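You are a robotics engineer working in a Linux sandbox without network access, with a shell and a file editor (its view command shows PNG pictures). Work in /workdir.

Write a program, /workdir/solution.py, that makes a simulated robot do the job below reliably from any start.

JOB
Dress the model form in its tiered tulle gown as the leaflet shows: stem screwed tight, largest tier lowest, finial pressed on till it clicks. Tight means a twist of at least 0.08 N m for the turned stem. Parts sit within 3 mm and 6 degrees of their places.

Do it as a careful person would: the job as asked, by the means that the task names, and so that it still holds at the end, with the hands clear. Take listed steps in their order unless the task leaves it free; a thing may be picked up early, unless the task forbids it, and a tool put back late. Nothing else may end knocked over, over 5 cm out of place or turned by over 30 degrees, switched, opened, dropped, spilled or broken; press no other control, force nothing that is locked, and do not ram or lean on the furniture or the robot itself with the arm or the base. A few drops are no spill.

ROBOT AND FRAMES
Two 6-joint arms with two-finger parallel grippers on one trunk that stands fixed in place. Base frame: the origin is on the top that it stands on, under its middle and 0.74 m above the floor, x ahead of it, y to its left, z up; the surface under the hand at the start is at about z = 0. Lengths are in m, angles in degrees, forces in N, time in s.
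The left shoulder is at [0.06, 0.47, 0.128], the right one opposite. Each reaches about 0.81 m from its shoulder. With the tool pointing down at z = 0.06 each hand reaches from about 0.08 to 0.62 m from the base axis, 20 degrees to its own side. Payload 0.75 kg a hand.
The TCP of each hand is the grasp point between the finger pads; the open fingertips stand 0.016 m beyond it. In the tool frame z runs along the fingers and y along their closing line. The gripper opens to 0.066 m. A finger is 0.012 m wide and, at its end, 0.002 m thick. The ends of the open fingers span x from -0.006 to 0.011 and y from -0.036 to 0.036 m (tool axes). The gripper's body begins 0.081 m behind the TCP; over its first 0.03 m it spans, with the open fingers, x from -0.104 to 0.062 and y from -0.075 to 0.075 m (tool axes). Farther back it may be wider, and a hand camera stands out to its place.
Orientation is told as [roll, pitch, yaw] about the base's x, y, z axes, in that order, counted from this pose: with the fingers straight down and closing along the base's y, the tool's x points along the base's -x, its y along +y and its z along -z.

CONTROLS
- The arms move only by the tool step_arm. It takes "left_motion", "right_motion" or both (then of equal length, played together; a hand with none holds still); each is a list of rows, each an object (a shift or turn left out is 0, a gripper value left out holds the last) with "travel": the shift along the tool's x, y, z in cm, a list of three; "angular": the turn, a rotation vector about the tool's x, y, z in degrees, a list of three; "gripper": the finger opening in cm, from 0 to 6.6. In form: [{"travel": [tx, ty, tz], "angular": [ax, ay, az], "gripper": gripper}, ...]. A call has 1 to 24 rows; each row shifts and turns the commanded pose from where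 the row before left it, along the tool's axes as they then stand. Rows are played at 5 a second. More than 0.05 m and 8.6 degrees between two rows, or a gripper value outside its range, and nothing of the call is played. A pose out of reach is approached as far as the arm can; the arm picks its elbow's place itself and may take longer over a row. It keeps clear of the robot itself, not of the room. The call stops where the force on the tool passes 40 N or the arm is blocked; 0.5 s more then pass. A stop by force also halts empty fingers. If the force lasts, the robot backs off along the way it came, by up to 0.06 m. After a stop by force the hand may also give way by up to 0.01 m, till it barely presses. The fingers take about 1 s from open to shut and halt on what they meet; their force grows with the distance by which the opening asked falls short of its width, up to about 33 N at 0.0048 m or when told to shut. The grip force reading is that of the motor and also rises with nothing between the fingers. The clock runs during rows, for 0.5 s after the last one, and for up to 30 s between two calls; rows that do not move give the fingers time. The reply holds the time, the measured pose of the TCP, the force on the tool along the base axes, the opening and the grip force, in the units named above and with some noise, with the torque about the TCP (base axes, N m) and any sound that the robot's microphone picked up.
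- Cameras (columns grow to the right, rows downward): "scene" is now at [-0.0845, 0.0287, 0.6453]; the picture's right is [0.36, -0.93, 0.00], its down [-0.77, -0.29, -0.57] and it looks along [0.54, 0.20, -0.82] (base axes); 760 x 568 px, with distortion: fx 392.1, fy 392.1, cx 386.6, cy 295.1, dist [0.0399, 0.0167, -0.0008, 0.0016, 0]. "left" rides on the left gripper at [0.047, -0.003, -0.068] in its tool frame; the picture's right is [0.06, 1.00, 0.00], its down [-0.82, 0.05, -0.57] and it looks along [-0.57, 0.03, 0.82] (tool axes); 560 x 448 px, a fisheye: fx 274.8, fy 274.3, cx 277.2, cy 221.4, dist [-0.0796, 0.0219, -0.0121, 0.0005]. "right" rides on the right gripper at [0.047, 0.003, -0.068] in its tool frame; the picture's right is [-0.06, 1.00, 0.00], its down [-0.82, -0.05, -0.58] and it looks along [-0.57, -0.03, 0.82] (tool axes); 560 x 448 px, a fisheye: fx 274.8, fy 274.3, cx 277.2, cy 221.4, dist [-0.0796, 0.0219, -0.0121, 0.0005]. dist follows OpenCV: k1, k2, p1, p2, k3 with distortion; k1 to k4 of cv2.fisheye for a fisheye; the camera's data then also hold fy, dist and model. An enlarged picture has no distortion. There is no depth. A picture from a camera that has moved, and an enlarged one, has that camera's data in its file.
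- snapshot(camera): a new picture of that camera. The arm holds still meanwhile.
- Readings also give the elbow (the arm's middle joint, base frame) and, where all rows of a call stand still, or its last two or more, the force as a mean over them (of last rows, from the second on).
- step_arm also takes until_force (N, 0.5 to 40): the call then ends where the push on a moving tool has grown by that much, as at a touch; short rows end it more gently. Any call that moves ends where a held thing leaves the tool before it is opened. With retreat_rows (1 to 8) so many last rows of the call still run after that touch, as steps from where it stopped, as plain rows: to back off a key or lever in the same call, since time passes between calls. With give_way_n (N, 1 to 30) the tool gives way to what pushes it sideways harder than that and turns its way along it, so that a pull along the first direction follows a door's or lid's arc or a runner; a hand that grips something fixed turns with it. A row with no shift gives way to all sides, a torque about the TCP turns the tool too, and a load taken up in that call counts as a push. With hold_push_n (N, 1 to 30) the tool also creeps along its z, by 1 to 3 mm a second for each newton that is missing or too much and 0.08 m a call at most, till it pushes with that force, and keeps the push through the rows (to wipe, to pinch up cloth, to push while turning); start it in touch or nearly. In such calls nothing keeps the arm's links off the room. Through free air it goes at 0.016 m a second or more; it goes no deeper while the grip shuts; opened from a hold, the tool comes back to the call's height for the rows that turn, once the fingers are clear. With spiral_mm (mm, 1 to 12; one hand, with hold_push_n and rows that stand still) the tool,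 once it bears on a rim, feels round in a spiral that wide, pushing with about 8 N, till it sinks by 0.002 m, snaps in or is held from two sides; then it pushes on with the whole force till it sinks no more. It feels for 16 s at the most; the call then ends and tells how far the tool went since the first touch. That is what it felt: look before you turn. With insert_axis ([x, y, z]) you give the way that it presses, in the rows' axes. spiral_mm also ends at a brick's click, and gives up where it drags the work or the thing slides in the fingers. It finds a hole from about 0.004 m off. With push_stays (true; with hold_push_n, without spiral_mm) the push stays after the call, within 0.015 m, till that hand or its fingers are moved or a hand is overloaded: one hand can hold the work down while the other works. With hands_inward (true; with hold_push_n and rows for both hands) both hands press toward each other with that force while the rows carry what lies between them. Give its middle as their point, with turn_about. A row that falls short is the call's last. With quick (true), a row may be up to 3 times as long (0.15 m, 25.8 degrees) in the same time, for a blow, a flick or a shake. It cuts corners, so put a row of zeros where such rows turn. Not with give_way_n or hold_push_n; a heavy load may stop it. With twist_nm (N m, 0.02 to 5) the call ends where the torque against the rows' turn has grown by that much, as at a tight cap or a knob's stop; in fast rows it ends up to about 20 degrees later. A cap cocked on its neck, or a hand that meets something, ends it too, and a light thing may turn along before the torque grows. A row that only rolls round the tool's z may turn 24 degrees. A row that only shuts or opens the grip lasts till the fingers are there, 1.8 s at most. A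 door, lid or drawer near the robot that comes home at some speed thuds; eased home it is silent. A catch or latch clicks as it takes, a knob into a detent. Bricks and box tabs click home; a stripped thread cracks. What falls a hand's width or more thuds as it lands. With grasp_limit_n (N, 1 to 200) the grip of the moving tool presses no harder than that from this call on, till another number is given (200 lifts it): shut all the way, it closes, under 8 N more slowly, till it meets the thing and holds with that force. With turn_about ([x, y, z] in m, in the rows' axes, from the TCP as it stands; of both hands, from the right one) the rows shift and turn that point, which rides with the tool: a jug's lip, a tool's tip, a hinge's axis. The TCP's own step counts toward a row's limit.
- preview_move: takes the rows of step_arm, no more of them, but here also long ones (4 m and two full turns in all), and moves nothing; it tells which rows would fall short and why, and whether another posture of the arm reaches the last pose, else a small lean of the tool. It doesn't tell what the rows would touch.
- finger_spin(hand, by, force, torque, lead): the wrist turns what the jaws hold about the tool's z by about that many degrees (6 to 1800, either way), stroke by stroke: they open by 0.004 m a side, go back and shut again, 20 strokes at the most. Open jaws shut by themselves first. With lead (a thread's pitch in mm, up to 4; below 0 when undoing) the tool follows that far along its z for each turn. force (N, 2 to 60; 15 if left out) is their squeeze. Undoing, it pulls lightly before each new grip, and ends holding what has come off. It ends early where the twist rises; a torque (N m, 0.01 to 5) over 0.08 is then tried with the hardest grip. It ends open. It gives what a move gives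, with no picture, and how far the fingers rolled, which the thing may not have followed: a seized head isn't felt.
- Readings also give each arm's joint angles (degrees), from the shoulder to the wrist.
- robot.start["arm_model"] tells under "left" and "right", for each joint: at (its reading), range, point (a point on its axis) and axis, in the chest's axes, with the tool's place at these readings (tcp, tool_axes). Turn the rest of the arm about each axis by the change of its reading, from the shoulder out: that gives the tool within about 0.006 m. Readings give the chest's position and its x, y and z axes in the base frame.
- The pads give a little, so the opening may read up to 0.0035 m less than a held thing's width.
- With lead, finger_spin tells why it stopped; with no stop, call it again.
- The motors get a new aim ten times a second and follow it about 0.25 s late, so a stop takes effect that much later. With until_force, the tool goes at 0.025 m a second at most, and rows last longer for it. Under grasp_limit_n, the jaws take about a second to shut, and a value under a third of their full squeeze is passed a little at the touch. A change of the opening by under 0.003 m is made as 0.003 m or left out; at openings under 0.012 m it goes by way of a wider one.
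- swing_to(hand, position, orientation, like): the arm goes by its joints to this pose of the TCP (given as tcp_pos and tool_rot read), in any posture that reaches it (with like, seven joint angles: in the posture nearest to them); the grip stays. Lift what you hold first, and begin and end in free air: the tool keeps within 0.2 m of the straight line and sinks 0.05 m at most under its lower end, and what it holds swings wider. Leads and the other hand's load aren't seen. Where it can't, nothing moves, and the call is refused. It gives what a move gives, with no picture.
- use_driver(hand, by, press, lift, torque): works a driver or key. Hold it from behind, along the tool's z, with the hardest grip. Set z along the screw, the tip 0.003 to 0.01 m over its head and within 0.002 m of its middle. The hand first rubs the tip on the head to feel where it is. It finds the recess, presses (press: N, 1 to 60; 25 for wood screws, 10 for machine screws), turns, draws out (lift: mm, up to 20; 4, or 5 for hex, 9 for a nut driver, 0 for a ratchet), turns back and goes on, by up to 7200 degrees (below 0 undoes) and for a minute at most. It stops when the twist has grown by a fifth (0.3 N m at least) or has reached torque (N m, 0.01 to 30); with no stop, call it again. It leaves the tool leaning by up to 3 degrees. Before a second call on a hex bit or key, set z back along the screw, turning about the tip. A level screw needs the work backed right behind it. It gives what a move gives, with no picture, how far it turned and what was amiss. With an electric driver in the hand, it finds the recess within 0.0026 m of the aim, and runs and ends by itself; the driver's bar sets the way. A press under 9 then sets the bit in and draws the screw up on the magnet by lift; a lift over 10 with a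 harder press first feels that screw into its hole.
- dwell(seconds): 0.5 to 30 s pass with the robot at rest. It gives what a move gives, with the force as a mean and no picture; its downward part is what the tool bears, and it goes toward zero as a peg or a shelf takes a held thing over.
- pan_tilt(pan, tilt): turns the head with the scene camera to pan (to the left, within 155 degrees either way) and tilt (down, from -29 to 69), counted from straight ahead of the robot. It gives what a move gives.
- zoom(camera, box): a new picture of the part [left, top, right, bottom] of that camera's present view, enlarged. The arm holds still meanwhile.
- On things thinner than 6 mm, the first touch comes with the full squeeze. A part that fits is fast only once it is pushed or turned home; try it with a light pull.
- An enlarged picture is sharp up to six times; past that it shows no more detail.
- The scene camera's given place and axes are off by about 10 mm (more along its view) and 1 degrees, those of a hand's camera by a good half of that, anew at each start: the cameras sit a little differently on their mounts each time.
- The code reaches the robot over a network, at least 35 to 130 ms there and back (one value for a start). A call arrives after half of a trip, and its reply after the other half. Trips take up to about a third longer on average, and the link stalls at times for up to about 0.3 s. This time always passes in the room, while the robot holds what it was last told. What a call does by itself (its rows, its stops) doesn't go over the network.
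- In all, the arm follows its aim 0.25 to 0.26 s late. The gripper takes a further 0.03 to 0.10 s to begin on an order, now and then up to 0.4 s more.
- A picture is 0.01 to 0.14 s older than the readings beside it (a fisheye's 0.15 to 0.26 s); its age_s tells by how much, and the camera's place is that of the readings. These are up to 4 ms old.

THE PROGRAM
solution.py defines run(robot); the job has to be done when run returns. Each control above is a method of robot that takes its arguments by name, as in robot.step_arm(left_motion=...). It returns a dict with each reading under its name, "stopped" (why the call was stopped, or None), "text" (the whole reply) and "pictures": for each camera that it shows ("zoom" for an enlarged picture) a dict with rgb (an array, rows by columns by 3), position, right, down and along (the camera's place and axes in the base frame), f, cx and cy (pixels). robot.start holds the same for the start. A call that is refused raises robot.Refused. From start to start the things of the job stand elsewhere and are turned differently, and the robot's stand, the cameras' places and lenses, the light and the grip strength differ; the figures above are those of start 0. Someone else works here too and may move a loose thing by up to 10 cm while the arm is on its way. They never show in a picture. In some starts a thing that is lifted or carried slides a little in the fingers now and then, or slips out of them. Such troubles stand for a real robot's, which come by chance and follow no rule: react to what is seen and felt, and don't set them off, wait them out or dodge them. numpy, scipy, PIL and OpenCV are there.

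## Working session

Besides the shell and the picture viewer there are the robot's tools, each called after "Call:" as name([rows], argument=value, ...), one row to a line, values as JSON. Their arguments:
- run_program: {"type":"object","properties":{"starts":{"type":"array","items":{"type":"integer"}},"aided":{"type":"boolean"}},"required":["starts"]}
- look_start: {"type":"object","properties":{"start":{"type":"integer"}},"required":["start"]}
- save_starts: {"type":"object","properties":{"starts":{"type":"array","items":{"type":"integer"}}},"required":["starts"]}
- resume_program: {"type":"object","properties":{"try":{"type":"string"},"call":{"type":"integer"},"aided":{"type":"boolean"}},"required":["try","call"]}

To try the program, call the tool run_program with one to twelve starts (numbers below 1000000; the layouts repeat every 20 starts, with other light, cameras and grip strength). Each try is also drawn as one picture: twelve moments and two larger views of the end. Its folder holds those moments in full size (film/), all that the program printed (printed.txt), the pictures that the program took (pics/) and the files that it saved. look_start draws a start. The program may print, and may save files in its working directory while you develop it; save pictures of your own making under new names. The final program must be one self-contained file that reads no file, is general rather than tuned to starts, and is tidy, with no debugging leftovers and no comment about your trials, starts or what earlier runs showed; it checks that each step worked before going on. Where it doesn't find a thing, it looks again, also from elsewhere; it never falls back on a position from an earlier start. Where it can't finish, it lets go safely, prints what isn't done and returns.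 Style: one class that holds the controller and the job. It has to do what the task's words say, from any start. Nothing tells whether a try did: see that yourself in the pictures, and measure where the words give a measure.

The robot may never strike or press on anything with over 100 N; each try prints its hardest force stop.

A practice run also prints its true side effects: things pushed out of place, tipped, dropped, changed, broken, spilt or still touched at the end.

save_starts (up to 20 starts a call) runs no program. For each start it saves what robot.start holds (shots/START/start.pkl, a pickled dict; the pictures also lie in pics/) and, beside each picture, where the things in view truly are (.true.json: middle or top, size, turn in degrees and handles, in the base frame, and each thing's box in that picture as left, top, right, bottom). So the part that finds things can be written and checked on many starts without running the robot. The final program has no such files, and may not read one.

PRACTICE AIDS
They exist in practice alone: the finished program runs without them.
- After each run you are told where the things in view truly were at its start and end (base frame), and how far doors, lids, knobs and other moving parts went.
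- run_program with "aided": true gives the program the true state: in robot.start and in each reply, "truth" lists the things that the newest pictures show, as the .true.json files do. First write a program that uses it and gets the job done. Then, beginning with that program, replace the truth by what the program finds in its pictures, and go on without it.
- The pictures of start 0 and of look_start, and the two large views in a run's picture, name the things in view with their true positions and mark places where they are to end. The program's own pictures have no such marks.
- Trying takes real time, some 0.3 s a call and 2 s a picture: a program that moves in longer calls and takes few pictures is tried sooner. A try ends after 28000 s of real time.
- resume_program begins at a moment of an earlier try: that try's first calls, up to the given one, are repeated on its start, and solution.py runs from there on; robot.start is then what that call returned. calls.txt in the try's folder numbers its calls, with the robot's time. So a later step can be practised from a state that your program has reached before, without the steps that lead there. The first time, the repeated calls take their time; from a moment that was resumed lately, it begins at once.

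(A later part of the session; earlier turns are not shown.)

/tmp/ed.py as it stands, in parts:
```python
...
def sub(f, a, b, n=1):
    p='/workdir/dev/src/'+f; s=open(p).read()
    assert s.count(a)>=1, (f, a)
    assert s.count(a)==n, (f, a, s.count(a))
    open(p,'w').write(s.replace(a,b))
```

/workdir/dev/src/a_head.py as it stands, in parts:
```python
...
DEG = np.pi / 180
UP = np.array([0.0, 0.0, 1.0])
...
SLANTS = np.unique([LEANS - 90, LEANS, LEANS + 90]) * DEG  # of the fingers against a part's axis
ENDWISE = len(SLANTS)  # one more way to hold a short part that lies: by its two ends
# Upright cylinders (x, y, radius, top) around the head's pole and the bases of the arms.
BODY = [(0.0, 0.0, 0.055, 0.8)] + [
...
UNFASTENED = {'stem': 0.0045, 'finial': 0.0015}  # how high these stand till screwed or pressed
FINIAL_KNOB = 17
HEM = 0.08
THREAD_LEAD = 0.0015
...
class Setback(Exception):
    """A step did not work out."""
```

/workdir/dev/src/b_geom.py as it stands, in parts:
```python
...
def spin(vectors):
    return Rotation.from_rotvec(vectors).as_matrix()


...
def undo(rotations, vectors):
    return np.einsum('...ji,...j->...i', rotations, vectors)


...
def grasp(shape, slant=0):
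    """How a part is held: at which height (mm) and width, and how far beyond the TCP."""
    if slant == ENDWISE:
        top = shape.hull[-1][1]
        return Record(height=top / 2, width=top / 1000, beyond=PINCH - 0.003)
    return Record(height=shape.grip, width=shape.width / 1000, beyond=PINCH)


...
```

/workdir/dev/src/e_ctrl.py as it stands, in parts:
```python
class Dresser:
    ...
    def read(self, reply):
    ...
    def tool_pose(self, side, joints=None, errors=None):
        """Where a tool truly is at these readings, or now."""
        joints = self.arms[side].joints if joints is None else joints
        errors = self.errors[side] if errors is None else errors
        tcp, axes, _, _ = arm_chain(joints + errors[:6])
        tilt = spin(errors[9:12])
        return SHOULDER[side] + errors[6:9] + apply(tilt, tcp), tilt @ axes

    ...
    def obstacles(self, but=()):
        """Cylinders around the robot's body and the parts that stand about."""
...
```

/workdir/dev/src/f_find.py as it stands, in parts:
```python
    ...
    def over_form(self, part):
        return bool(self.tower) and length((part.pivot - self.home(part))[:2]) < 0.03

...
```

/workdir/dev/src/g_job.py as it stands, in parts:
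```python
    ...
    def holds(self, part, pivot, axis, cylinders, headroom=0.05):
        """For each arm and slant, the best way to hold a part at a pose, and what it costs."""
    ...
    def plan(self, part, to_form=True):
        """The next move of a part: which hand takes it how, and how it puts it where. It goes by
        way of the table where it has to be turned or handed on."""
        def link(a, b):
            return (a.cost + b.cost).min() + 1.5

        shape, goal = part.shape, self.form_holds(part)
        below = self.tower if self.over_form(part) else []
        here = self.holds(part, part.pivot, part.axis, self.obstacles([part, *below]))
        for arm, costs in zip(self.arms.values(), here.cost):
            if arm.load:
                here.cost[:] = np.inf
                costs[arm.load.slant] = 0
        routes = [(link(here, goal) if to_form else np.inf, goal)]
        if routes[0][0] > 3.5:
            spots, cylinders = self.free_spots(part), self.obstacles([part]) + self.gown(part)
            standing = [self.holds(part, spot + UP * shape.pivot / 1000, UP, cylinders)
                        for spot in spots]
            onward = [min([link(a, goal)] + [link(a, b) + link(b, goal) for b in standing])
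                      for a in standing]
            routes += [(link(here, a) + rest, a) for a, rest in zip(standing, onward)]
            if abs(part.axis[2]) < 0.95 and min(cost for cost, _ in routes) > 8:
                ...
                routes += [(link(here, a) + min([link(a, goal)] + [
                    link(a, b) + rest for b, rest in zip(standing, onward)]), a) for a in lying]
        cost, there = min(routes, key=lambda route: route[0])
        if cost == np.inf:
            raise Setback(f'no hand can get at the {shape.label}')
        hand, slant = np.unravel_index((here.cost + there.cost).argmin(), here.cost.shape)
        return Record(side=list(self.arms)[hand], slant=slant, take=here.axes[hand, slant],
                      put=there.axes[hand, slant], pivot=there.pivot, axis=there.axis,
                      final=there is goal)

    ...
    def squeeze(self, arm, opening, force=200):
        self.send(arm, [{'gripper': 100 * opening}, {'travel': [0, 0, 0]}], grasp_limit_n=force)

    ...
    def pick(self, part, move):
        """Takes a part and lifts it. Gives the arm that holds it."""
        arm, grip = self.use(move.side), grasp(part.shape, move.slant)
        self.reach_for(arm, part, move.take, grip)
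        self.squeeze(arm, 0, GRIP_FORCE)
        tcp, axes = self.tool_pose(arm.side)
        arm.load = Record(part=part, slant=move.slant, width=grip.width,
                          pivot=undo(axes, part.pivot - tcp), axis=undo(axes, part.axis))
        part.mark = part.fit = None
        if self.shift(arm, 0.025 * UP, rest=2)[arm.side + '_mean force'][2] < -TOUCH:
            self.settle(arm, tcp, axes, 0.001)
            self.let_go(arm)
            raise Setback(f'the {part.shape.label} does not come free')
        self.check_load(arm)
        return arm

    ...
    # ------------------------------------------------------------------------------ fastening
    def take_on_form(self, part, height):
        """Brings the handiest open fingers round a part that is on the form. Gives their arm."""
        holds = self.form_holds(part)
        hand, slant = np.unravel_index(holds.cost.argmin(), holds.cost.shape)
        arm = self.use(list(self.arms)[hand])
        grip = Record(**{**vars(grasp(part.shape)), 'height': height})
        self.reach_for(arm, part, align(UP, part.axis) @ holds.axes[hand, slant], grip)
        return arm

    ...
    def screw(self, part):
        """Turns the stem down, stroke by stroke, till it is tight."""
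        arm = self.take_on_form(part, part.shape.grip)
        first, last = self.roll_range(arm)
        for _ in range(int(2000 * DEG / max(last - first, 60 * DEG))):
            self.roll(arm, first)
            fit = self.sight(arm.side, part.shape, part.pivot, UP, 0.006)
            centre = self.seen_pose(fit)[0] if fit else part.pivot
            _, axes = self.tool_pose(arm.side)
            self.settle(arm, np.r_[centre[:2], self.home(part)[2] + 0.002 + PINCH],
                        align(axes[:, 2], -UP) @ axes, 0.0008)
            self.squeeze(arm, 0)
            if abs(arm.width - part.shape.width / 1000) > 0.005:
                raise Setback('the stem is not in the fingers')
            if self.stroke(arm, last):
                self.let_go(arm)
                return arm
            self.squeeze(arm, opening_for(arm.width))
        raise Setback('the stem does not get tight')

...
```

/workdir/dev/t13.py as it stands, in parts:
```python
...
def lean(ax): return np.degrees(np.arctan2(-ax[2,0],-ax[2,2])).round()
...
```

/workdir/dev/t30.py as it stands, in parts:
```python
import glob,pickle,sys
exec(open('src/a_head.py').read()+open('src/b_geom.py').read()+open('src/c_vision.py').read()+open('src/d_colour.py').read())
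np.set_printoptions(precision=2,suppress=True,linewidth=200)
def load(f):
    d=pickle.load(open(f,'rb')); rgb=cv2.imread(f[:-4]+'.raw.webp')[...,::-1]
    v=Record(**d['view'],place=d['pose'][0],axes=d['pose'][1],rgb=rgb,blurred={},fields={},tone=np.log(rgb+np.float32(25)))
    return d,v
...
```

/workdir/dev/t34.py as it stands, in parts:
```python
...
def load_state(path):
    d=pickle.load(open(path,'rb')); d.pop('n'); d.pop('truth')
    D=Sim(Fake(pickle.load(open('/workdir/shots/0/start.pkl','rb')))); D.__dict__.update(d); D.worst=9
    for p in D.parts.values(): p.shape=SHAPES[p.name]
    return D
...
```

```bash
cd /workdir/dev/src; cat f_find.py d_colour.py c_vision.py
```

```text
    # ------------------------------------------------------------------------------ finding
    def survey(self, camera, points, radius):
        """Wide views round these points, with their colours told apart."""
        views = list(filter(None, (self.view(camera, point, radius) for point in points)))
        for view in views:
            view.colours = colour_shares(view)
        return views

    def hidden(self, eye, point, but=()):
        """Whether a point lies in or, seen from the eye, behind a part or an arm's base."""
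        ray = point + np.linspace(0, 0.6, 40)[:, None] * (eye - point)
        return gap(ray, self.obstacles(but)[1:]).min() < -0.003

    def guesses(self, views, part, tilt):
        """Places at which both the colours and the outline of a part show in the views."""
        shape, guesses = part.shape, []
        fan = spin(np.arange(-21, 22, 7)[:, None] * DEG * UP) if tilt else np.eye(3)
        reach = 0.022 if part.name == 'bodice' else 0.005 + shape.hull[0][0] / 5000
        rows = np.vstack([likely_places(view, shape, tilt) for view in views])
        for _ in range(20 if tilt else 8):
            if len(rows) == 0:
                break
            pivot, axis = rows[rows[:, 0].argmax(), 1:].reshape(2, 3)
            alike = length(rows[:, 1:4] - pivot) < 0.008 + shape.hull[0][0] / 1200
            rows = rows[~alike | (rows[:, 4:] @ axis < 0.85)]
            middle = middle_of(shape, pivot, axis)
            view = min(views, key=lambda view: abs(
                pixels(view, (middle - view.place) @ view.axes) / view.size - 0.5).max())
            fit = (not self.hidden(view.place, middle)
                   and self.fit_in(view, shape, pivot, fan @ axis, reach, 0.2 if tilt else 0.03))
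            if not fit or fit.power < 0.36:
                continue
            pivot, axis = self.resting_pose(part, fit)
            like = likeness(view, shape, pivot, axis)[0]
            refuted = any(length(pivot - place) < 0.012 for place in part.refuted)
            if like > 0.22 and not (refuted and view.camera == 'scene'):
                merit = like ** 2 * fit.power ** 3 * (1 if tilt == shape.tilts[0] else 0.6)
                guesses.append(Record(part=part, fit=fit, merit=merit,
                                      offset=middle_of(shape, pivot, axis) - view.place))
        return guesses

    def identify(self, views, parts):
        """Shares out the things in the views among these parts, and looks at each closely."""
        for view in views:
            view.place, view.axes = self.camera_pose(view.camera, view.reading)
        guesses = [guess for part in parts for tilt in part.shape.tilts if views
                   for guess in self.guesses(views, part, tilt)]
        things, scores, chosen = [], np.zeros((len(parts), len(guesses))), {}
        for guess in sorted(guesses, key=lambda guess: -guess.merit):
            near = [k for k, ray in enumerate(things) if length(np.cross(ray, guess.offset)) < 0.03]
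            if not near:
                things.append(unit(guess.offset))
            cell = parts.index(guess.part), near[0] if near else len(things) - 1
            if cell not in chosen:
                scores[cell], chosen[cell] = guess.merit, guess
        for cell in zip(*linear_sum_assignment(scores, maximize=True)):
            if cell in chosen:
                part, fit = chosen[cell].part, chosen[cell].fit
                fit = self.sight(fit.camera, part.shape, *self.resting_pose(part, fit), 0.004)
                if fit:
                    self.note(part, fit)

    def lost_parts(self):
        return [part for part in self.parts.values() if part.lost]

    def search_by_head(self):
        if self.lost_parts():
            self.park_both()
            tiles = [np.array([x, y, 0.03]) for x in (0.15, 0.4) for y in (-0.1, 0.18, 0.46)]
            views = self.survey('scene', tiles, 0.2)
            if not self.sightings:  # the foot's size tells how far the table is
                self.identify(views, [self.parts['foot']])
            self.identify(views, self.lost_parts())

    def look_from(self, point, distance, variant=0):
        """Takes a hand's camera to an easy viewpoint of a point. Gives its arm, or None."""
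        options = []
        for arm in self.arms.values():
            joints = self.viewpoints(arm, point, distance)
            if len(joints):
                costs = posture_cost(joints) + 0.1 * length(joints - arm.joints)
                eyes, _ = self.camera_pose(arm.side, joints)
                options += [(cost, arm.side, posture) for cost, posture, eye
                            in zip(costs, joints, eyes) if not self.hidden(eye, point + 0.02 * UP)]
        if not options:
            return None
        options.sort(key=lambda option: option[0])
        _, side, posture = options[7 * variant % len(options)]
        self.travel(self.use(side), posture, grip=WIDE_OPEN)
        return self.arms[side]

    def search_by_hand(self, part):
        """Looks for a part where it was, then where the head can't see, then all over."""
        eye, _ = self.camera_pose('scene')
        grid = np.mgrid[0.08:0.53:0.04, -0.24:0.63:0.04, 0.02:1].reshape(3, -1).T
        grid = grid[gap(grid, self.obstacles()) > 0.015]
        urgency = np.array([self.hidden(eye, spot) for spot in grid]) - length(grid - part.pivot)
        spot = part.pivot * [1, 1, 0] + 0.02 * UP
        while part.lost and len(grid):
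            arm = self.look_from(spot, 0.16)
            if arm:
                self.identify(self.survey(arm.side, [spot], 0.14), self.lost_parts())
            unseen = length(grid - spot) > (0.085 if arm else 0.01)
            grid, urgency = grid[unseen], urgency[unseen]
            spot = grid[urgency.argmax()] if len(grid) else None
        if part.lost:
            raise Setback(f'the {part.shape.label} is nowhere to be seen')

    def check_table(self):
        """Looks whether the loose parts are where they were, and seeks those that aren't."""
        self.park_both()
        view, = self.survey('scene', [TABLE_MIDDLE], 0.42)
        for part in self.parts.values():
            shape, pivot, axis = part.shape, part.pivot, part.axis
            if (not part.lost and part not in self.tower
                    and not self.hidden(view.place, middle_of(shape, pivot, axis), [part])
                    and likeness(view, shape, pivot, axis)[0] < 0.45):
                part.lost = not self.sight('scene', shape, pivot, axis, 0.004)
        self.search_by_head()

    def look_on_form(self, part):
        """Seeks a part at its place on the form with a hand's camera."""
        for variant in range(2):
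            arm = self.look_from(self.home(part) + 0.01 * UP, 0.07, variant)
            fit = arm and self.sight(arm.side, WORN[part.name], self.home(part), UP, 0.02, 0.2)
            if fit and fit.power > 0.36 and self.seen_pose(fit)[0][2] > self.home(part)[2] - 0.004:
                return fit
        return None

    def over_form(self, part):
        return bool(self.tower) and length((part.pivot - self.home(part))[:2]) < 0.03

    def check_form(self):
        """Measures the top of the form afresh. A part that is gone from there counts as lost."""
        part = self.next_part()
        if self.tower and (part.lost or self.over_form(part)):
            fit = self.look_on_form(part)
            part.lost = not fit
            if fit:
                self.note(part, fit)
                if part.name != 'stem':  # any other part hides the one under it
                    return
        while self.tower:
            top = self.tower[-1]
            fit = (self.sight('scene', WORN[top.name], top.pivot, UP, 0.008)
                   or self.look_on_form(top))
            if fit:
                self.note(top, fit)
                return
            self.tower.pop().lost = True

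# ---------------------------------------------------------------------------------- colours
def colour_shares(view):
    """For each of the colours, a map of how surely the pixels of a view have it."""
    tone = cv2.GaussianBlur(view.tone, (0, 0), 0.8)
    wooden = tone[tone[..., 0] - tone[..., 2] > 0.22]
    tone -= np.median(wooden, 0) if len(wooden) else 0
    red, green, blue = np.moveaxis(tone, 2, 0)
    looks = np.dstack([tone.mean(2), red - green, blue - green])
    near = {name: np.exp(-0.5 * length((looks - middle) / spread) ** 2).astype('f4')
            for name, (middle, spread) in COLOURS.items()}
    total = sum(near.values()) + 0.02
    return {name: share / total for name, share in near.items()}


def likeness(view, shape, pivots, axis):
    """For each pivot, by how much a part's silhouette holds more of the part's colours than the
    band around it does."""
    colour = sum(view.colours[name] for name in shape.colours)
    colour = cv2.GaussianBlur(colour, (0, 0), shape.hull[0][0] / 25)
    ways = euler('ZY', np.arange(20) * 18 * DEG, 0)[:, :2, 0].astype('f4')
    pivots = (np.atleast_2d(pivots) - view.place) @ view.axes
    body = pivots[:, None] + ring_points(shape, shape.body, axis, 20) @ view.axes
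    body = pixels(view, body).astype('f4')
    rim = np.take_along_axis(body, (ways @ body.swapaxes(1, 2)).argmax(2)[..., None], 1)
    middle, margin = rim.mean(1, keepdims=True), ways * view.f / pivots[:, 2, None, None]
    inside = np.hstack([middle + share * (rim - middle) for share in (0.45, 0.72, 0.92)])
    outside = np.hstack([middle + 1.04 * (rim - middle) + far * margin for far in (0.001, 0.005)])
    held, spilt = (cv2.remap(colour, spots.astype('f4'), None, cv2.INTER_LINEAR).mean(1)
                   for spots in (inside, outside))
    return np.where(((outside > 0) & (outside < view.size)).all((1, 2)), held - spilt, 0)


def lightness_agrees(view, shape, fit):
    """Whether a fitted part is as dark or as pale as it should be, if its shape has probes."""
    tones = []
    for ring in getattr(shape, 'probes', ()):
        points = fit.pivot + ring_points(shape, [ring], fit.axis, 24)
        spots = pixels(view, points[length(points).argsort()[:12]]).astype('f4')
        tones.append(np.median(cv2.remap(view.tone, spots[None], None, cv2.INTER_LINEAR)))
    return not tones or (tones[0] < tones[1] - 0.55) == ('black' in shape.colours)


def likely_places(view, shape, tilt):
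    """Rows (likeness, pivot, axis) of where a view suggests that a part rests with a tilt."""
    radius = int(shape.hull[0][0] / 1000 * view.f * -view.axes[2, 2] / view.place[2]) + 1
    colour = view.colours[shape.colours[0]]
    blob = cv2.blur(colour, (2 * radius, 2 * radius)) - cv2.blur(colour, (4 * radius, 4 * radius))
    step = max(2, radius // 8)
    spots = np.argwhere(blob[::step, ::step] > 0.1 / len(shape.colours) ** 3)[:, ::-1] * step
    rays = np.c_[(spots - view.centre) / view.f, np.ones(len(spots))] @ view.axes.T
    rays = rays[rays[:, 2] < -0.3]
    rows = [np.zeros((0, 7))]
    for axis in euler('ZY', np.arange(16 if tilt else 1) * 22.5 * DEG, tilt * DEG)[..., 2]:
        offset = middle_of(shape, np.zeros(3), axis)
        drop = resting_height(shape, axis) + offset[2] - view.place[2]
        pivots = view.place + rays * drop / rays[:, 2:] - offset
        pivots = pivots[(abs(pivots - TABLE_MIDDLE)[:, :2] < TABLE_REACH).all(1)][:30000]
        if len(pivots):
            score = likeness(view, shape, pivots, axis)
            rows.append(np.c_[score, pivots, np.tile(axis, (len(pivots), 1))][score > 0.15])
    return np.vstack(rows)


# ---------------------------------------------------------------------------------- outlines
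def camera_axes(picture):
    return np.array([picture['right'], picture['down'], picture['along']]).T


def lens_pixel(picture, point):
    """Where a point, given in the camera's axes, lies in a picture that isn't enlarged."""
    k = picture['dist']
    off = length(point[:2]) + 1e-9
    if picture['model'] == 'fisheye':
        t = np.arctan2(off, point[2])
        radius = t * (1 + k[0] * t ** 2 + k[1] * t ** 4 + k[2] * t ** 6 + k[3] * t ** 8)
    else:
        t = off / max(point[2], 1e-3)
        radius = t * (1 + k[0] * t ** 2 + k[1] * t ** 4)
    return point[:2] / off * radius * picture['f'] + [picture['cx'], picture['cy']]


def pixels(view, points):
    return points[..., :2] / points[..., 2:] * view.f + view.centre


def visible(shape, points, eye):
    """Which points of a turned part no band of its profile hides from the eye (part's axes)."""
    r, z = np.array([row[:2] for row in shape.profile], float).T
    rise = np.where(abs(np.diff(z)) < 1e-3, 1e-3, np.diff(z))
    slope = np.diff(r) / rise
    ray = unit(eye - points)
    radius, growth = r[:-1] + slope * (points[:, 2:] - z[:-1]), slope * ray[:, 2:]
    a = np.sum(ray[:, :2] ** 2, 1, keepdims=True) - growth ** 2
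    b = np.sum(points[:, :2] * ray[:, :2], 1, keepdims=True) - radius * growth
    c = np.sum(points[:, :2] ** 2, 1, keepdims=True) - radius ** 2
    square = b * b - a * c
    hidden = np.zeros(len(points), bool)
    for sign in (1, -1):
        far = (sign * np.sqrt(np.maximum(square, 0)) - b) / np.where(abs(a) < 1e-12, 1e-12, a)
        share = (points[:, 2:] + far * ray[:, 2:] - z[:-1]) / rise
        hidden |= ((square > 0) & (far > 0.4) & (share >= 0) & (share <= 1)).any(1)
    return ~hidden


def outline(shape, eye, step):
    """Rows (point, tangent, is a ring) along the lines that a part shows, in its own axes (mm)."""
    lines = []
    circles = [(r, z, 0) for r, z, marks in shape.profile if 'r' in marks]
    for r, z, ring in circles + [(r, z, 1) for r, z in shape.rings]:
        count = int(np.clip(2 * np.pi * r / step, 12, 90))
        a = (np.arange(count) + 0.5) * 2 * np.pi / count
        lines.append(np.broadcast_arrays(r * np.cos(a), r * np.sin(a), z,
                                         -np.sin(a), np.cos(a), 0, ring))
    for (r1, z1, marks), (r2, z2, _) in zip(shape.profile, shape.profile[1:]):
        if 's' not in marks or z1 == z2:
            continue
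        cos = (r1 + (r2 - r1) / (z2 - z1) * (eye[2] - z1)) / eye[0]
        if abs(cos) < 1:
            count = max(1, int(np.hypot(r2 - r1, z2 - z1) / step))
            share = (np.arange(count) + 0.5) / count
            r, z = r1 + (r2 - r1) * share, z1 + (z2 - z1) * share
            for sin in np.sqrt(1 - cos ** 2) * np.array([1, -1]):
                lines.append(np.broadcast_arrays(r * cos, r * sin, z, (r2 - r1) * cos,
                                                 (r2 - r1) * sin, z2 - z1, 0))
    rows = np.hstack(lines).T
    return rows[visible(shape, rows[:, :3], eye)]


def trace(view, shape, pivot, axis, spacing):
    """The outline in a view: points (camera's axes), pixels, normals and which are rings."""
    base = pivot - axis * shape.pivot / 1000
    across = unit(base @ axis * axis - base + 1e-9)
    axes = np.c_[across, np.cross(axis, across), axis]
    rows = outline(shape, -base @ axes * 1000, max(spacing * pivot[2] * 1000 / view.f, 0.6))
    points = base + rows[:, :3] @ axes.T / 1000
    at = pixels(view, points)
    along = unit(pixels(view, points + unit(rows[:, 3:6]) @ axes.T * 1e-5) - at)
    keep = (at > 3).all(1) & (at < view.size - 4).all(1) & (points[:, 2] > 0.01)
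    return points[keep], at[keep], (along[:, ::-1] * [1, -1])[keep], rows[keep, 6] > 0


def edges_across(view, at, normals, rings, reach, blur, line_width):
    """Offsets along each normal at which an edge (or a bright line) lies, and their strengths."""
    if blur not in view.blurred:
        view.blurred[blur] = cv2.GaussianBlur(view.tone, (0, 0), blur)
    step = blur / 1.5
    k, count = max(1, round(line_width / step)), int(reach / step)
    offsets = np.arange(-count - k, count + k + 1) * step
    tone = 0
    for aside in (-2, 0, 2):
        start = at + aside * normals[:, ::-1] * [-1, 1]
        spots = (start[:, None] + offsets[:, None] * normals[:, None]).astype('f4')
        tone = tone + cv2.remap(view.blurred[blur], spots, None, cv2.INTER_LINEAR,
                                borderMode=cv2.BORDER_REPLICATE) / 3
    end = len(offsets) - k
    edge = length(tone[:, k + 1:end + 1] - tone[:, k - 1:end - 1]) * 1.875
    grey = tone.mean(2)
    left, right = grey[:, k:-k] - grey[:, :-2 * k], grey[:, k:-k] - grey[:, 2 * k:]
    line = np.where(np.minimum(left, right) > 0, 0.85 * (left + right), 0)
    strength = np.where(rings[:, None], line, edge)
    a, b, c = strength[:, :-2], strength[:, 1:-1], strength[:, 2:]
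    peak = (b > a) & (b >= c) & (b > 0.035)
    exact = offsets[k + 1:-k - 1] + step * 0.5 * (a - c) / np.minimum(a - 2 * b + c, -1e-9)
    return np.where(peak, exact, 0), np.where(peak, b / (b + 0.15), 0)


def edge_field(view, shrink):
    """The direction of the edges in a shrunk view, as cosine and sine of twice its angle."""
    if shrink not in view.fields:
        small = cv2.resize(view.tone, None, fx=shrink, fy=shrink, interpolation=cv2.INTER_AREA)
        small = cv2.GaussianBlur(small, (0, 0), 0.8)
        dx, dy = cv2.Sobel(small, cv2.CV_32F, 1, 0) / 8, cv2.Sobel(small, cv2.CV_32F, 0, 1) / 8
        xx, yy, xy = (dx * dx).sum(2), (dy * dy).sum(2), (dx * dy).sum(2)
        field = np.dstack([xx - yy, 2 * xy]) / (xx + yy + 4e-4)[..., None]
        view.fields[shrink] = cv2.GaussianBlur(field, (0, 0), 1)
    return view.fields[shrink]


def slide_outline(view, shape, pivot, axes, reach, scales=(1,)):
    """Slides outlines over a view; gives (score, pivot, axis) of the best places, best first."""
    shrink = min(1, pivot[2] / view.f / 0.0005)
    n = int(reach / pivot[2] * view.f * shrink) + 1
    field = np.pad(edge_field(view, shrink), ((n, n + 1), (n, n + 1), (0, 0)))
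    found = []
    for axis in axes:
        for scale in scales:
            _, at, normals, _ = trace(view, shape, pivot * scale, axis, 2 / shrink)
            if len(at) < 10:
                continue
            nx, ny = normals.T.astype('f4')
            cells = np.round((at + 0.5) * shrink - 0.5).astype(int)
            score = sum(field[y:y + 2 * n + 1, x:x + 2 * n + 1] @ weight for (x, y), weight
                        in zip(cells, np.c_[nx * nx - ny * ny, 2 * nx * ny])) / len(at)
            for _ in range(2):
                y, x = np.unravel_index(score.argmax(), score.shape)
                shift = np.array([x - n, y - n, 0]) / shrink * pivot[2] / view.f
                found.append((score[y, x], (pivot + shift) * scale, axis))
                score[max(0, y - 4):y + 5, max(0, x - 4):x + 5] = -1
    return sorted(found, key=lambda place: -place[0])


def fit_outline(view, shape, pivot, axis, tilt_doubt):
    """Draws an outline onto the edges near it. Gives its pose in the camera's axes, how well the
    edges back it (power) and how firmly they fix it (information), or None."""
    first_pivot, first_axis = pivot, axis
    prior = np.repeat([0.01, tilt_doubt], 3) ** -2.0
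    mm = view.f / pivot[2] / 1000
    widths = max(mm, 2) * 0.7 ** np.arange(12)
    for width in [*widths[widths > 0.7], 0.7, 0.7]:
        points, at, normals, rings = trace(view, shape, pivot, axis, 6)
        if len(points) < 12:
            return None
        offsets, strengths = edges_across(view, at, normals, rings, 3 * width + 2,
                                          1 + (width > 4.5), max(0.7 * mm, 2))
        pull = np.c_[normals, -np.sum(normals * points[:, :2], 1) / points[:, 2]]
        pull *= view.f / points[:, 2:]
        slopes = np.c_[pull, np.cross(points - pivot, pull)]
        back = np.r_[first_pivot - pivot, np.cross(axis, first_axis)]
        step = np.zeros(6)
        for _ in range(3):
            votes = strengths * np.exp(-0.5 * ((offsets - (slopes @ step)[:, None]) / width) ** 2)
            total = votes.sum(1)
            weighted = slopes.T * total / (total + 0.1) / max(width, 1) ** 2 / 4
            information = weighted @ slopes
            aims = (votes * offsets).sum(1) / (total + 1e-9)
            step = np.linalg.solve(information + np.diag(prior), weighted @ aims + prior * back)
        pivot, axis = pivot + step[:3], spin(step[3:]) @ axis
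    near = abs(offsets - (slopes @ step)[:, None]) < max(1, 0.12 * mm)
    return Record(pivot=pivot, axis=axis, power=(strengths * near).max(1).mean(),
                  information=information)


def best_fit(view, shape, pivot, axes, reach, tilt_doubt):
    """Seeks a part within reach of a place, with its axis near one of axes (camera's axes)."""
    scales = (0.92, 1, 1.08) if reach > 0.012 and len(axes) == 1 else (1,)
    places = slide_outline(view, shape, pivot, axes, reach, scales)[:3 + len(axes) // 4]
    fits = [fit_outline(view, shape, at, axis, tilt_doubt) for _, at, axis in places]
    return max(filter(None, fits), key=lambda fit: fit.power, default=None)


def fit_weights(fit):
    """Two directions across the fitted axis, and the matrix that turns a miss of the pivot and
    a tilt about these directions into standard deviations."""
    across = align(UP, fit.axis)[:, :2]
    pick = np.block([[np.eye(3), np.zeros((3, 3))], [np.zeros((2, 3)), across.T]])
    spread = pick @ np.linalg.inv(fit.information + np.eye(6)) @ pick.T
    spread += np.diag([3e-4, 3e-4, 3e-4, 0.005, 0.005]) ** 2
    spread[:3, :3] += np.outer(fit.pivot, fit.pivot) * 0.004 ** 2
    return across, np.linalg.cholesky(np.linalg.inv(spread)).T
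```

```bash
cd /workdir/dev; cat harness.py full.py t34.py t13.py lg.sh drift.py /tmp/ed.py
```

```text
# ================================================================== DEV HARNESS
import pickle, time, sys, os, traceback, builtins
sys.path.insert(0, '/workdir/dev')
import vis
np.set_printoptions(precision=3, suppress=True, linewidth=200)
LOGF = None
def log(*a):
    global LOGF
    if LOGF is None: LOGF = open('dev.log', 'a')
    builtins.print(*a, file=LOGF, flush=True)
def mm(v): return np.round(np.asarray(v) * 1000, 1)
class Counted:
    def __init__(s, robot, n=0):
        s.r = robot; s.n = n; s.start = robot.start; s.Refused = robot.Refused; s.truth = {}; s.t = 0; s.last = None
        s.take(robot.start)
    def take(s, d):
        for t in d.get('truth', []) or []:
            if t['name'] in vis.NAMES: s.truth[vis.NAMES[t['name']]] = dict(t, n=s.n)
        if 'time_s' in d: s.t = d['time_s']; s.last = d
    def __getattr__(s, k):
        f = getattr(s.r, k)
        def g(**kw):
            d = f(**kw); s.n += 1; s.take(d)
            extra = [l for l in d['text'].split('\n') if l and not l.startswith(('time_s', 'left_', 'right_', 'chest', 'head pan', 'left joints allow', 'right joints allow', 'stops so far'))]
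            if extra and k not in ('zoom', 'snapshot', 'preview_move'): log(f'   [{s.n}] {k} NOTE', ' | '.join(extra)[:400])
            return d
        return g
class Dev(Dresser):
    quiet = False
    def __init__(self, robot, state=None):
        if state:
            d = pickle.load(open(state, 'rb')); n = d.pop('n'); tr = d.pop('truth')
            super().__init__(Record(start=pickle.load(open('/workdir/shots/0/start.pkl', 'rb'))))
            self.__dict__.update(d)
            self.robot = Counted(robot, n); self.robot.truth = {**tr, **self.robot.truth}
            if 'left_tcp_pos' in robot.start: self.read(robot.start)
            for p in self.parts.values(): p.shape = SHAPES[p.name]
            for a in self.arms.values(): a.__dict__.setdefault('snags', [])
            if 'ground' not in d: self.ground = self.area.points
        else:
            super().__init__(Counted(robot))
        globals()['print'] = lambda *a: (self.say('PRINT', *a), builtins.print(*a))
    def say(self, *a): log(f'[{self.robot.n} t={self.robot.t:.0f}]', *a)
    def checkpoint(self, tag):
        d = {k: v for k, v in self.__dict__.items() if k != 'robot'}; d['n'] = self.robot.n; d['truth'] = self.robot.truth
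        os.makedirs('states', exist_ok=True)
        pickle.dump(d, open(f'states/{self.robot.n}.pkl', 'wb')); self.say('CHECKPOINT', tag)
    def step(self):
        self.read(self.robot.dwell(seconds=0.5)); self.checkpoint(self.next_part().name); return super().step()
    def guesses(self, views, part, tilt):
        self.quiet = True
        try: G = super().guesses(views, part, tilt)
        finally: self.quiet = False
        if G: self.say('  guesses', part.name, tilt, [(round(1000 * g.merit), mm(self.resting_pose(part, g.fit)[0]).round().tolist()) for g in sorted(G, key=lambda g: -g.merit)[:2]])
        return G
    def survey(self, camera, points, radius):
        V = super().survey(camera, points, radius); os.makedirs('fits', exist_ok=True)
        for k, v in enumerate(V):
            tag = f'fits/{self.robot.n - len(V) + 1 + k:04d}_{camera}_survey'
            cv2.imwrite(tag + '.jpg', v.rgb[..., ::-1], [1, 93])
            pickle.dump(dict(view=dict(camera=v.camera, reading=v.reading, f=v.f, centre=v.centre, size=v.size), pose=(v.place, v.axes)), open(tag + '.pkl', 'wb'))
        return V
    def fit_in(self, view, shape, pivot, axes, reach, tilt_doubt):
        fit = super().fit_in(view, shape, pivot, axes, reach, tilt_doubt)
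        if self.quiet: return fit
        name = [k for k, s in SHAPES.items() if s.label == shape.label][0]
        im = (255 * (view.rgb / 255.) ** 0.7).astype('u1')
        if fit:
            p, a = self.seen_pose(fit)
            self.say(f'  fit {view.camera} {name} r{1000*reach:.0f} pw {fit.power:.2f} at', mm(p), 'mv', mm(p - pivot), f'tilt {np.degrees(angle_between(a, UP)):.1f} dt {np.degrees(angle_between(a, np.array(axes)).min()):.1f}')
            for u in trace(view, shape, fit.pivot, fit.axis, 8)[1]: cv2.circle(im, tuple((u * 16).round().astype(int).tolist()), 14, (0, 255, 0), -1, cv2.LINE_AA, 4)
        else: self.say(f'  fit {view.camera} {name} NONE')
        os.makedirs('fits', exist_ok=True); tag = f'fits/{self.robot.n:04d}_{view.camera}_{name}'
        cv2.imwrite(tag + '.jpg', im[..., ::-1], [1, 80])
        cv2.imwrite(tag + '.raw.webp', view.rgb[..., ::-1], [cv2.IMWRITE_WEBP_QUALITY, 90, ])
        pickle.dump(dict(view=dict(camera=view.camera, reading=view.reading, f=view.f, centre=view.centre, size=view.size), pose=self.camera_pose(view.camera, view.reading), name=name, worn=shape is WORN[name], pivot=pivot, axes=axes, reach=reach, tilt_doubt=tilt_doubt, fit=fit and vars(fit), truth=self.robot.truth.get(name)), open(tag + '.pkl', 'wb'))
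        return fit
    def calibrate_arm(self, arm):
        super().calibrate_arm(arm)
        for c, e in self.errors.items(): self.say(' errors', c, np.round(e / DOUBT_UNITS, 1).tolist())
    def plan(self, part, *a, **k):
        m = super().plan(part, *a, **k); lean = lambda x: np.degrees(np.arctan2(-x[2, 0], -x[2, 2])).round()
        self.say('MOVE', part.name, m.side, 'from', mm(part.pivot).round(), 'FORM' if m.final else 'to', mm(m.pivot).round(), 'lean', lean(m.take), lean(m.put), 'END' * int(m.slant == ENDWISE)); return m
    def pick(self, part, move):
        arm = super().pick(part, move); state(self, arm, 'picked'); return arm
    def settle(self, arm, tcp, axes, within):
        rows = []
        def follow(arm, path, **kw):
            r = Dev.follow(self, arm, path, **kw); t, a = self.tool_pose(arm.side); x = mm(t - tcp + PINCH * (a - axes)[:, 2])
            rows.append(f"{x[0]},{x[1]},{x[2]}:{r[arm.side + '_mean force'][2]:.0f}"); return r
        old = self.__dict__.get('follow'); self.follow = follow
        try: super().settle(arm, tcp, axes, within)
        finally:
            del self.follow
            if old: self.follow = old
            if len(rows) > 3 or any(int(r.split(':')[1]) > 7 for r in rows): self.say('   settle', mm(within), 'z', mm(tcp[2] - PINCH), ' '.join(rows))
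    def follow(self, arm, path, **kw):
        q0, a0, s0 = arm.joints, arm.aim, arm.sag; r = super().follow(arm, path, **kw)
        with open('moves.txt', 'a') as f: f.write(' '.join(f'{v:.5f}' for v in np.r_[self.robot.n, arm.side == 'left', bool(arm.load), len(path), q0, a0, s0, path[-1], arm.aim, arm.joints, r.get(arm.side + '_mean force', r[arm.side + '_force'])]) + '\n')
        return r
    def lower(self, arm, tcp, axes, depth, play):
        rows = []; load = arm.load; mouth = on_axis(load.part.shape, load.pivot, load.axis, load.part.shape.mouth); res = 'exc'
        def follow(arm, path, **kw):
            r = Dev.follow(self, arm, path, **kw); t, a = self.tool_pose(arm.side); x = mm(t + a @ mouth - tcp - axes @ mouth)
            rows.append(f"{x[0]},{x[1]},{x[2]}:{r[arm.side + '_mean force'][2]:.1f}"); return r
        self.follow = follow
        try: res = super().lower(arm, tcp, axes, depth, play)
        finally:
            del self.follow
            self.say('LOWER', load.part.name, 'left', mm(res) if isinstance(res, float) else res, ' '.join(rows))
        return res
    def roll(self, arm, angle, lead=0):
        T = super().roll(arm, angle, lead); self.rolls = getattr(self, 'rolls', []) + [f'{100*T:.0f}' if lead else '|']; return T
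    def stroke(self, arm, end):
        R = self.robot; dw = R.__getattr__('dwell')
        def dwell(**k):
            d = dw(**k); self.rolls.append(f"({100 * d[arm.side + '_ft_torque'][2]:.0f})"); return d
        R.dwell = dwell
        try: return super().stroke(arm, end)
        finally: del R.dwell; self.rolls.append(f"<F{R.last[arm.side + '_force'][2]:.0f} ff{R.last[arm.side + '_finger_force']:.0f}>")
    def screw(self, part):
        self.rolls = []; self.read(self.robot.dwell(seconds=0.5)); self.checkpoint('screw')
        try: return super().screw(part)
        finally: self.say('SCREW', ' '.join(self.rolls))
    def press(self, part):
        rows = []; self.read(self.robot.dwell(seconds=0.5)); self.checkpoint('press')
        def follow(arm, path, **kw):
            r = Dev.follow(self, arm, path, **kw)
            if arm.width < 0.025: rows.append(f"{mm(self.tool_pose(arm.side)[0][2])}:{r.get(arm.side + '_mean force', [0, 0, 0])[2]:.0f}:w{mm(arm.width)}")
            return r
        self.follow = follow
        try: return super().press(part)
        finally: del self.follow; self.say('PRESS', ' '.join(rows))
    def put_on(self, part):
        super().put_on(part); self.say('DONE', part.name, mm(part.pivot), self.robot.truth.get(part.name, {}).get('centre'))
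def state(D, arm, tag='', ref=None):
    tcp, axes = D.tool_pose(arm.side); r = D.robot.last; s = arm.side
    F = np.array(r.get(s + '_mean force', r[s + '_force'])); x = ''
    if arm.load: x = f'load {mm(on_axis(arm.load.part.shape, arm.load.pivot, arm.load.axis, arm.load.part.shape.grip))}'
    D.say(tag, x, 'F', F, 'w', mm(arm.width), 'ff', r[s + '_finger_force'])
def shot(D, cam, point, rad, tag):
    v = D.view(cam, point, rad)
    if v: os.makedirs('fits', exist_ok=True); cv2.imwrite(f'fits/{D.robot.n:04d}_{cam}_{tag}.jpg', (255 * (v.rgb[..., ::-1] / 255.) ** 0.7).astype('u1'))
def guard(f):
    def g(robot):
        try: f(robot)
        except Exception: log(traceback.format_exc()); builtins.print(traceback.format_exc()[-500:])
    return g
@guard
def run(robot):
    D = Dev(robot); D.dress(); D.say('END cpu', round(time.process_time()))
from t13 import *
def load_state(path):
    d=pickle.load(open(path,'rb')); d.pop('n'); d.pop('truth')
    D=Sim(Fake(pickle.load(open('/workdir/shots/0/start.pkl','rb')))); D.__dict__.update(d); D.worst=9
    for p in D.parts.values(): p.shape=SHAPES[p.name]
    return D
if __name__=='__main__':
    D=load_state('/workdir/runs/041_start110/states/849.pkl'); p=D.parts['finial']; print(p.pivot,p.axis,np.degrees(np.arctan2(p.axis[1],p.axis[0])))
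    arm=D.arms['left']; cyl=D.obstacles([p])
    print('lean\\head',' '.join(f'{h:4d}' for h in range(-180,180,15)))
    for l in (-50,-38,-30,-20,-10,0,10,20,30,40,52):
        row=[]
        for h in range(-180,180,15):
            ax=tool_axes(h*DEG,l*DEG); tcp=p.pivot-PINCH*ax[:,2]; q=D.joints_for('left',tcp,ax); qh=D.joints_for('left',tcp+.05*UP,ax)
            if joint_room(q)<2*DEG or joint_room(qh)<0: row.append('   j'); continue
            room=D.clearance('left',q[None],hand_points(.038),cyl)[0]
            row.append(f"{room*1000:3.0f}"+('b' if not D.permitted(arm,tcp,ax) else ' '))
        print(f'{l:8d} ',' '.join(row))
# offline planner check
import sys,json,pickle,time
from core import *
import vis
class Fake:
    class Refused(Exception): pass
    def __init__(s,start): s.start=start
HH=np.array([[-0.003,0.053,-0.104,0.029],[-0.104,0.017,-0.132,0.011],[0,0.023,-0.031,0.023],[0.065,-0.015,-0.087,-0.012]]); BB=np.array([[0.034,0.025,0.055,0.078],[-0.025,0.04,0.057,0.078],[0.003,0.002,0.167,0.037]])
HH=np.vstack([HH,HH*[1,-1,1,1]]); BB=np.vstack([BB,BB*[1,-1,1,1]])
class Sim(Dresser):
    def follow(s,arm,path,**kw):
        arm.joints=arm.aim=np.array(path[-1]); s.worst=min(s.worst,joint_room(np.array(path)).min())
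        if 'grip' in kw: arm.width=kw['grip']
        return {arm.side+'_mean force':[0,0,0]}
    previews=0
    def permitted(s,arm,tcp,axes):
        tcp = tcp + 0.004 * unit((SHOULDER[arm.side] - tcp) * [1, 1, 0])
        way = s.joints_for(arm.side, tcp + np.linspace(0.06, -0.002, 4)[:, None] * UP, axes)
        if base_distance(way).min() > BASE_ZONE: return True
        s.previews+=1; t,A,_,_=arm_chain(way); P=(t+[0,0,.128])[:,None]+np.einsum('nij,pj->npi',A,HH[:,:3])
        return (length(P[:,:,None]-BB[:,:3])-HH[:,3][:,None]-BB[:,3]).min()>0
    def settle(s,arm,tcp,axes,*a,**k): s.follow(arm,s.line(arm,tcp,axes))
    def squeeze(s,arm,o,f=200): arm.width=o
    def sight(s,*a,**k): return Record()
    def note(s,*a): pass
    def check_load(s,arm): arm.width=arm.load.width
def truth(L):
    T={}
    for c in ('left','right','scene'):
        d=json.load(open(f'/workdir/shots/{L}/pics/000_{c}.true.json')); d=d if isinstance(d,list) else d['things']
        for t in d:
            if t['name'] in vis.NAMES: T[vis.NAMES[t['name']]]=t
    return T
def setup(L):
    D=Sim(Fake(pickle.load(open(f'/workdir/shots/{L}/start.pkl','rb')))); T=truth(L); D.worst=9
    if len(T)<12:
        import tiles
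        T={**tiles.load([r for r in tiles.RUNS if r.endswith(str(20+L))][0])[1],**T}
    for n,p in D.parts.items():
        b,a=vis.true_pose(T[n]); c=np.array(T[n]['centre'])
        if a[2]>.99: a=UP
        p.pivot,p.axis,p.lost=c+a*(p.shape.pivot/1000-vis.HEIGHT[n]/2000),a,False
    D.ground=D.covered(); D.area=ConvexHull(D.ground)
    for a in D.arms.values(): a.calibrated=True; a.joints=a.aim=PARKED[a.side]
    D.tower=[D.parts['foot']]
    return D
def lean(ax): return np.degrees(np.arctan2(-ax[2,0],-ax[2,2])).round()
def simulate(L):
    D=setup(L); out=[]; t0=time.process_time()
    try:
        while len(D.tower)<12:
            D.park_both(); part=D.next_part()
            for o in list(D.parts.values())[len(D.tower)+1:]:
                if len(D.tower)>1 and D.in_the_way(o):
                    m=D.plan(o,to_form=False); out.append(f'CLEAR:{o.name}'); D.set_down(D.pick(o,m),m)
            txt=part.name[:3]
            out.append(txt)
            for i in range(5):
                m=D.plan(part); arm=D.pick(part,m); out[-1]+=f'.{m.side[0].upper()}{"E"*int(m.slant==ENDWISE)}{lean(m.take):.0f}'+(f'>{lean(m.put):.0f}' if lean(m.put)!=lean(m.take) else '')
                if m.final: break
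                D.set_down(arm,m)
            tcp,axes=D.carrying(arm.load,D.home(part),UP,m.put)
            D.travel(arm,D.joints_for(arm.side,tcp+(part.shape.slide+part.shape.mouth+30)/1000*UP,axes)); D.settle(arm,tcp,axes); D.let_go(arm)
            if part.name=='stem':
                arm=D.take_on_form(part,26); r=np.degrees(D.roll_range(arm)); out[-1]+=f'({arm.side[0]}{r[1]-r[0]:.0f})'; D.let_go(arm)
            if part.name=='finial': arm=D.take_on_form(part,17); D.let_go(arm)
            D.tower.append(part)
        D.park_both()
    except Setback as e: out.append(f'!!! {e}')
    print(L,f'{time.process_time()-t0:.0f}s room{np.degrees(D.worst):.0f} pv{D.previews}',' '.join(out),flush=True)
if __name__=='__main__':
    for L in eval(sys.argv[1]): simulate(L)
#!/bin/bash
# lg.sh RUNPREFIX [pattern]
for d in /workdir/runs/$1*; do echo "== $(basename $d)"; grep -E "${2:-.}" $d/dev.log | sed 's/ t=[0-9]*//; s/\[ */[/g; s/ *\]/]/g' | cut -c1-${3:-420} | tr -s ' '; done
import sys,glob,re,numpy as np
for d in sorted(glob.glob(f'/workdir/runs/{sys.argv[1]}*')):
    P={};T={}
    for l in open(d+'/dev.log'):
        m=re.search(r'DONE (\w+) \[(.*?)\] (.*)',l)
        if m: P[m[1]]=np.array(m[2].split(),float); T[m[1]]=eval(m[3])
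    if 'stem' not in P: continue
    print(d[-11:],' '.join(f'{k[:4]} {(v-P["stem"])[0]:.1f},{(v-P["stem"])[1]:.1f}' for k,v in P.items() if k!='stem'))
    if T['stem']: print('      truth',' '.join(f'{k[:4]} {1000*(v[0]-T["stem"][0]):.1f},{1000*(v[1]-T["stem"][1]):.1f}' for k,v in T.items() if k!='stem' and v))
import re
def sub(f, a, b, n=1):
    p='/workdir/dev/src/'+f; s=open(p).read()
    assert s.count(a)>=1, (f, a)
    assert s.count(a)==n, (f, a, s.count(a))
    open(p,'w').write(s.replace(a,b))
```

```bash
cd /workdir/dev; ./build.sh; rm -rf src_bak5; cp -r src src_bak5; cat > /tmp/e50.py <<'EOF'
exec(open('/tmp/ed.py').read())
sub('a_head.py', "FINIAL_KNOB = 17\n", "FINIAL_KNOB = Record(height=24, width=0.02, beyond=0.008)  # a grasp that clears its shoulder\n")
sub('a_head.py', "ENDWISE = len(SLANTS)  # one more way to hold a short part that lies: by its two ends\n",
 "ENDWISE = len(SLANTS)  # one more way to hold a short part that lies: by its two ends\n"
 "SKEWS = np.array([0, 15, -15, 30, -30]) * DEG  # the closing fingers turn a lying part so far\n")
sub('g_job.py', "    def take_on_form(self, part, height):", "    def take_on_form(self, part, grip):")
sub('g_job.py', "        grip = Record(**{**vars(grasp(part.shape)), 'height': height})\n", "")
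sub('g_job.py', "self.take_on_form(part, part.shape.grip)", "self.take_on_form(part, grasp(part.shape))")
sub('g_job.py', """        self.squeeze(arm, 0)
        tcp, axes = self.tool_pose(arm.side)
        for _ in range(40):""", """        self.squeeze(arm, 0)
        if arm.width < 0.007:
            raise Setback('the finial is not in the fingers')
        tcp, axes = self.tool_pose(arm.side)
        for _ in range(40):""")
sub('g_job.py', """        below = self.tower if self.over_form(part) else []
        here = self.holds(part, part.pivot, part.axis, self.obstacles([part, *below]))
        for arm, costs in zip(self.arms.values(), here.cost):
            if arm.load:
                here.cost[:] = np.inf
                costs[arm.load.slant] = 0
""", """        around = self.obstacles([part, *(self.tower if self.over_form(part) else [])])
        for skew in SKEWS:
            here = self.holds(part, part.pivot, spin(skew * UP) @ part.axis, around)
            for arm, costs in zip(self.arms.values(), here.cost):
                if arm.load:
                    here.cost[:] = np.inf
                    costs[arm.load.slant] = 0
            if here.cost.min() < np.inf:
                break
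""")
sub('g_job.py', "                      final=there is goal)", "                      skew=spin(skew * UP), final=there is goal)")
sub('g_job.py', """        arm.load = Record(part=part, slant=move.slant, width=grip.width,
                          pivot=undo(axes, part.pivot - tcp), axis=undo(axes, part.axis))""",
"""        arm.load = Record(part=part, slant=move.slant, width=grip.width,
                          pivot=undo(axes, part.pivot - tcp),
                          axis=undo(axes, move.skew @ part.axis))""")
EOF
python3 /tmp/e50.py; cat core.py; sed -i 's/D.take_on_form(part,26)/D.take_on_form(part,grasp(part.shape))/; s/D.take_on_form(part,17)/D.take_on_form(part,FINIAL_KNOB)/' t13.py
cat > t35.py <<'EOF'
from t34 import *
D=load_state('/workdir/runs/041_start110/states/849.pkl'); p=D.parts['finial']
t0=time.process_time(); m=D.plan(p); print(time.process_time()-t0, m.side, lean(m.take), lean(m.put), m.pivot, m.axis, m.final, np.degrees(Rotation.from_matrix(m.skew).as_rotvec()))
EOF
python3 t35.py
```

```text
1673 solution.py
import glob
exec(''.join(open(_f).read() for _f in sorted(glob.glob('/workdir/dev/src/[a-y]_*.py'))))
np.set_printoptions(precision=3, suppress=True, linewidth=200)
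def mkview(d):
    return Record(camera=d.get('camera'), f=d['f'], centre=np.array(d['centre']), size=np.array(d['rgb'].shape[1::-1]), rgb=d['rgb'], blurred={}, fields={}, tone=np.log(d['rgb'].astype('f4') + 25))
def drawfit(view, shape, pivot, axis, z=1, im=None):
    if im is None: im = cv2.resize((255 * (view.rgb / 255.) ** 0.7).astype('u1'), None, fx=z, fy=z, interpolation=cv2.INTER_CUBIC)
    for u in trace(view, shape, pivot, axis, 8)[1]: cv2.circle(im, tuple((((u + .5) * z - .5) * 16).round().astype(int).tolist()), 14, (0, 255, 0), -1, cv2.LINE_AA, 4)
    return im
1.5677407570000002 left -29.0 -10.0 [0.32 0.42 0.01] [1. 0. 0.] False [0. 0. 0.]
```

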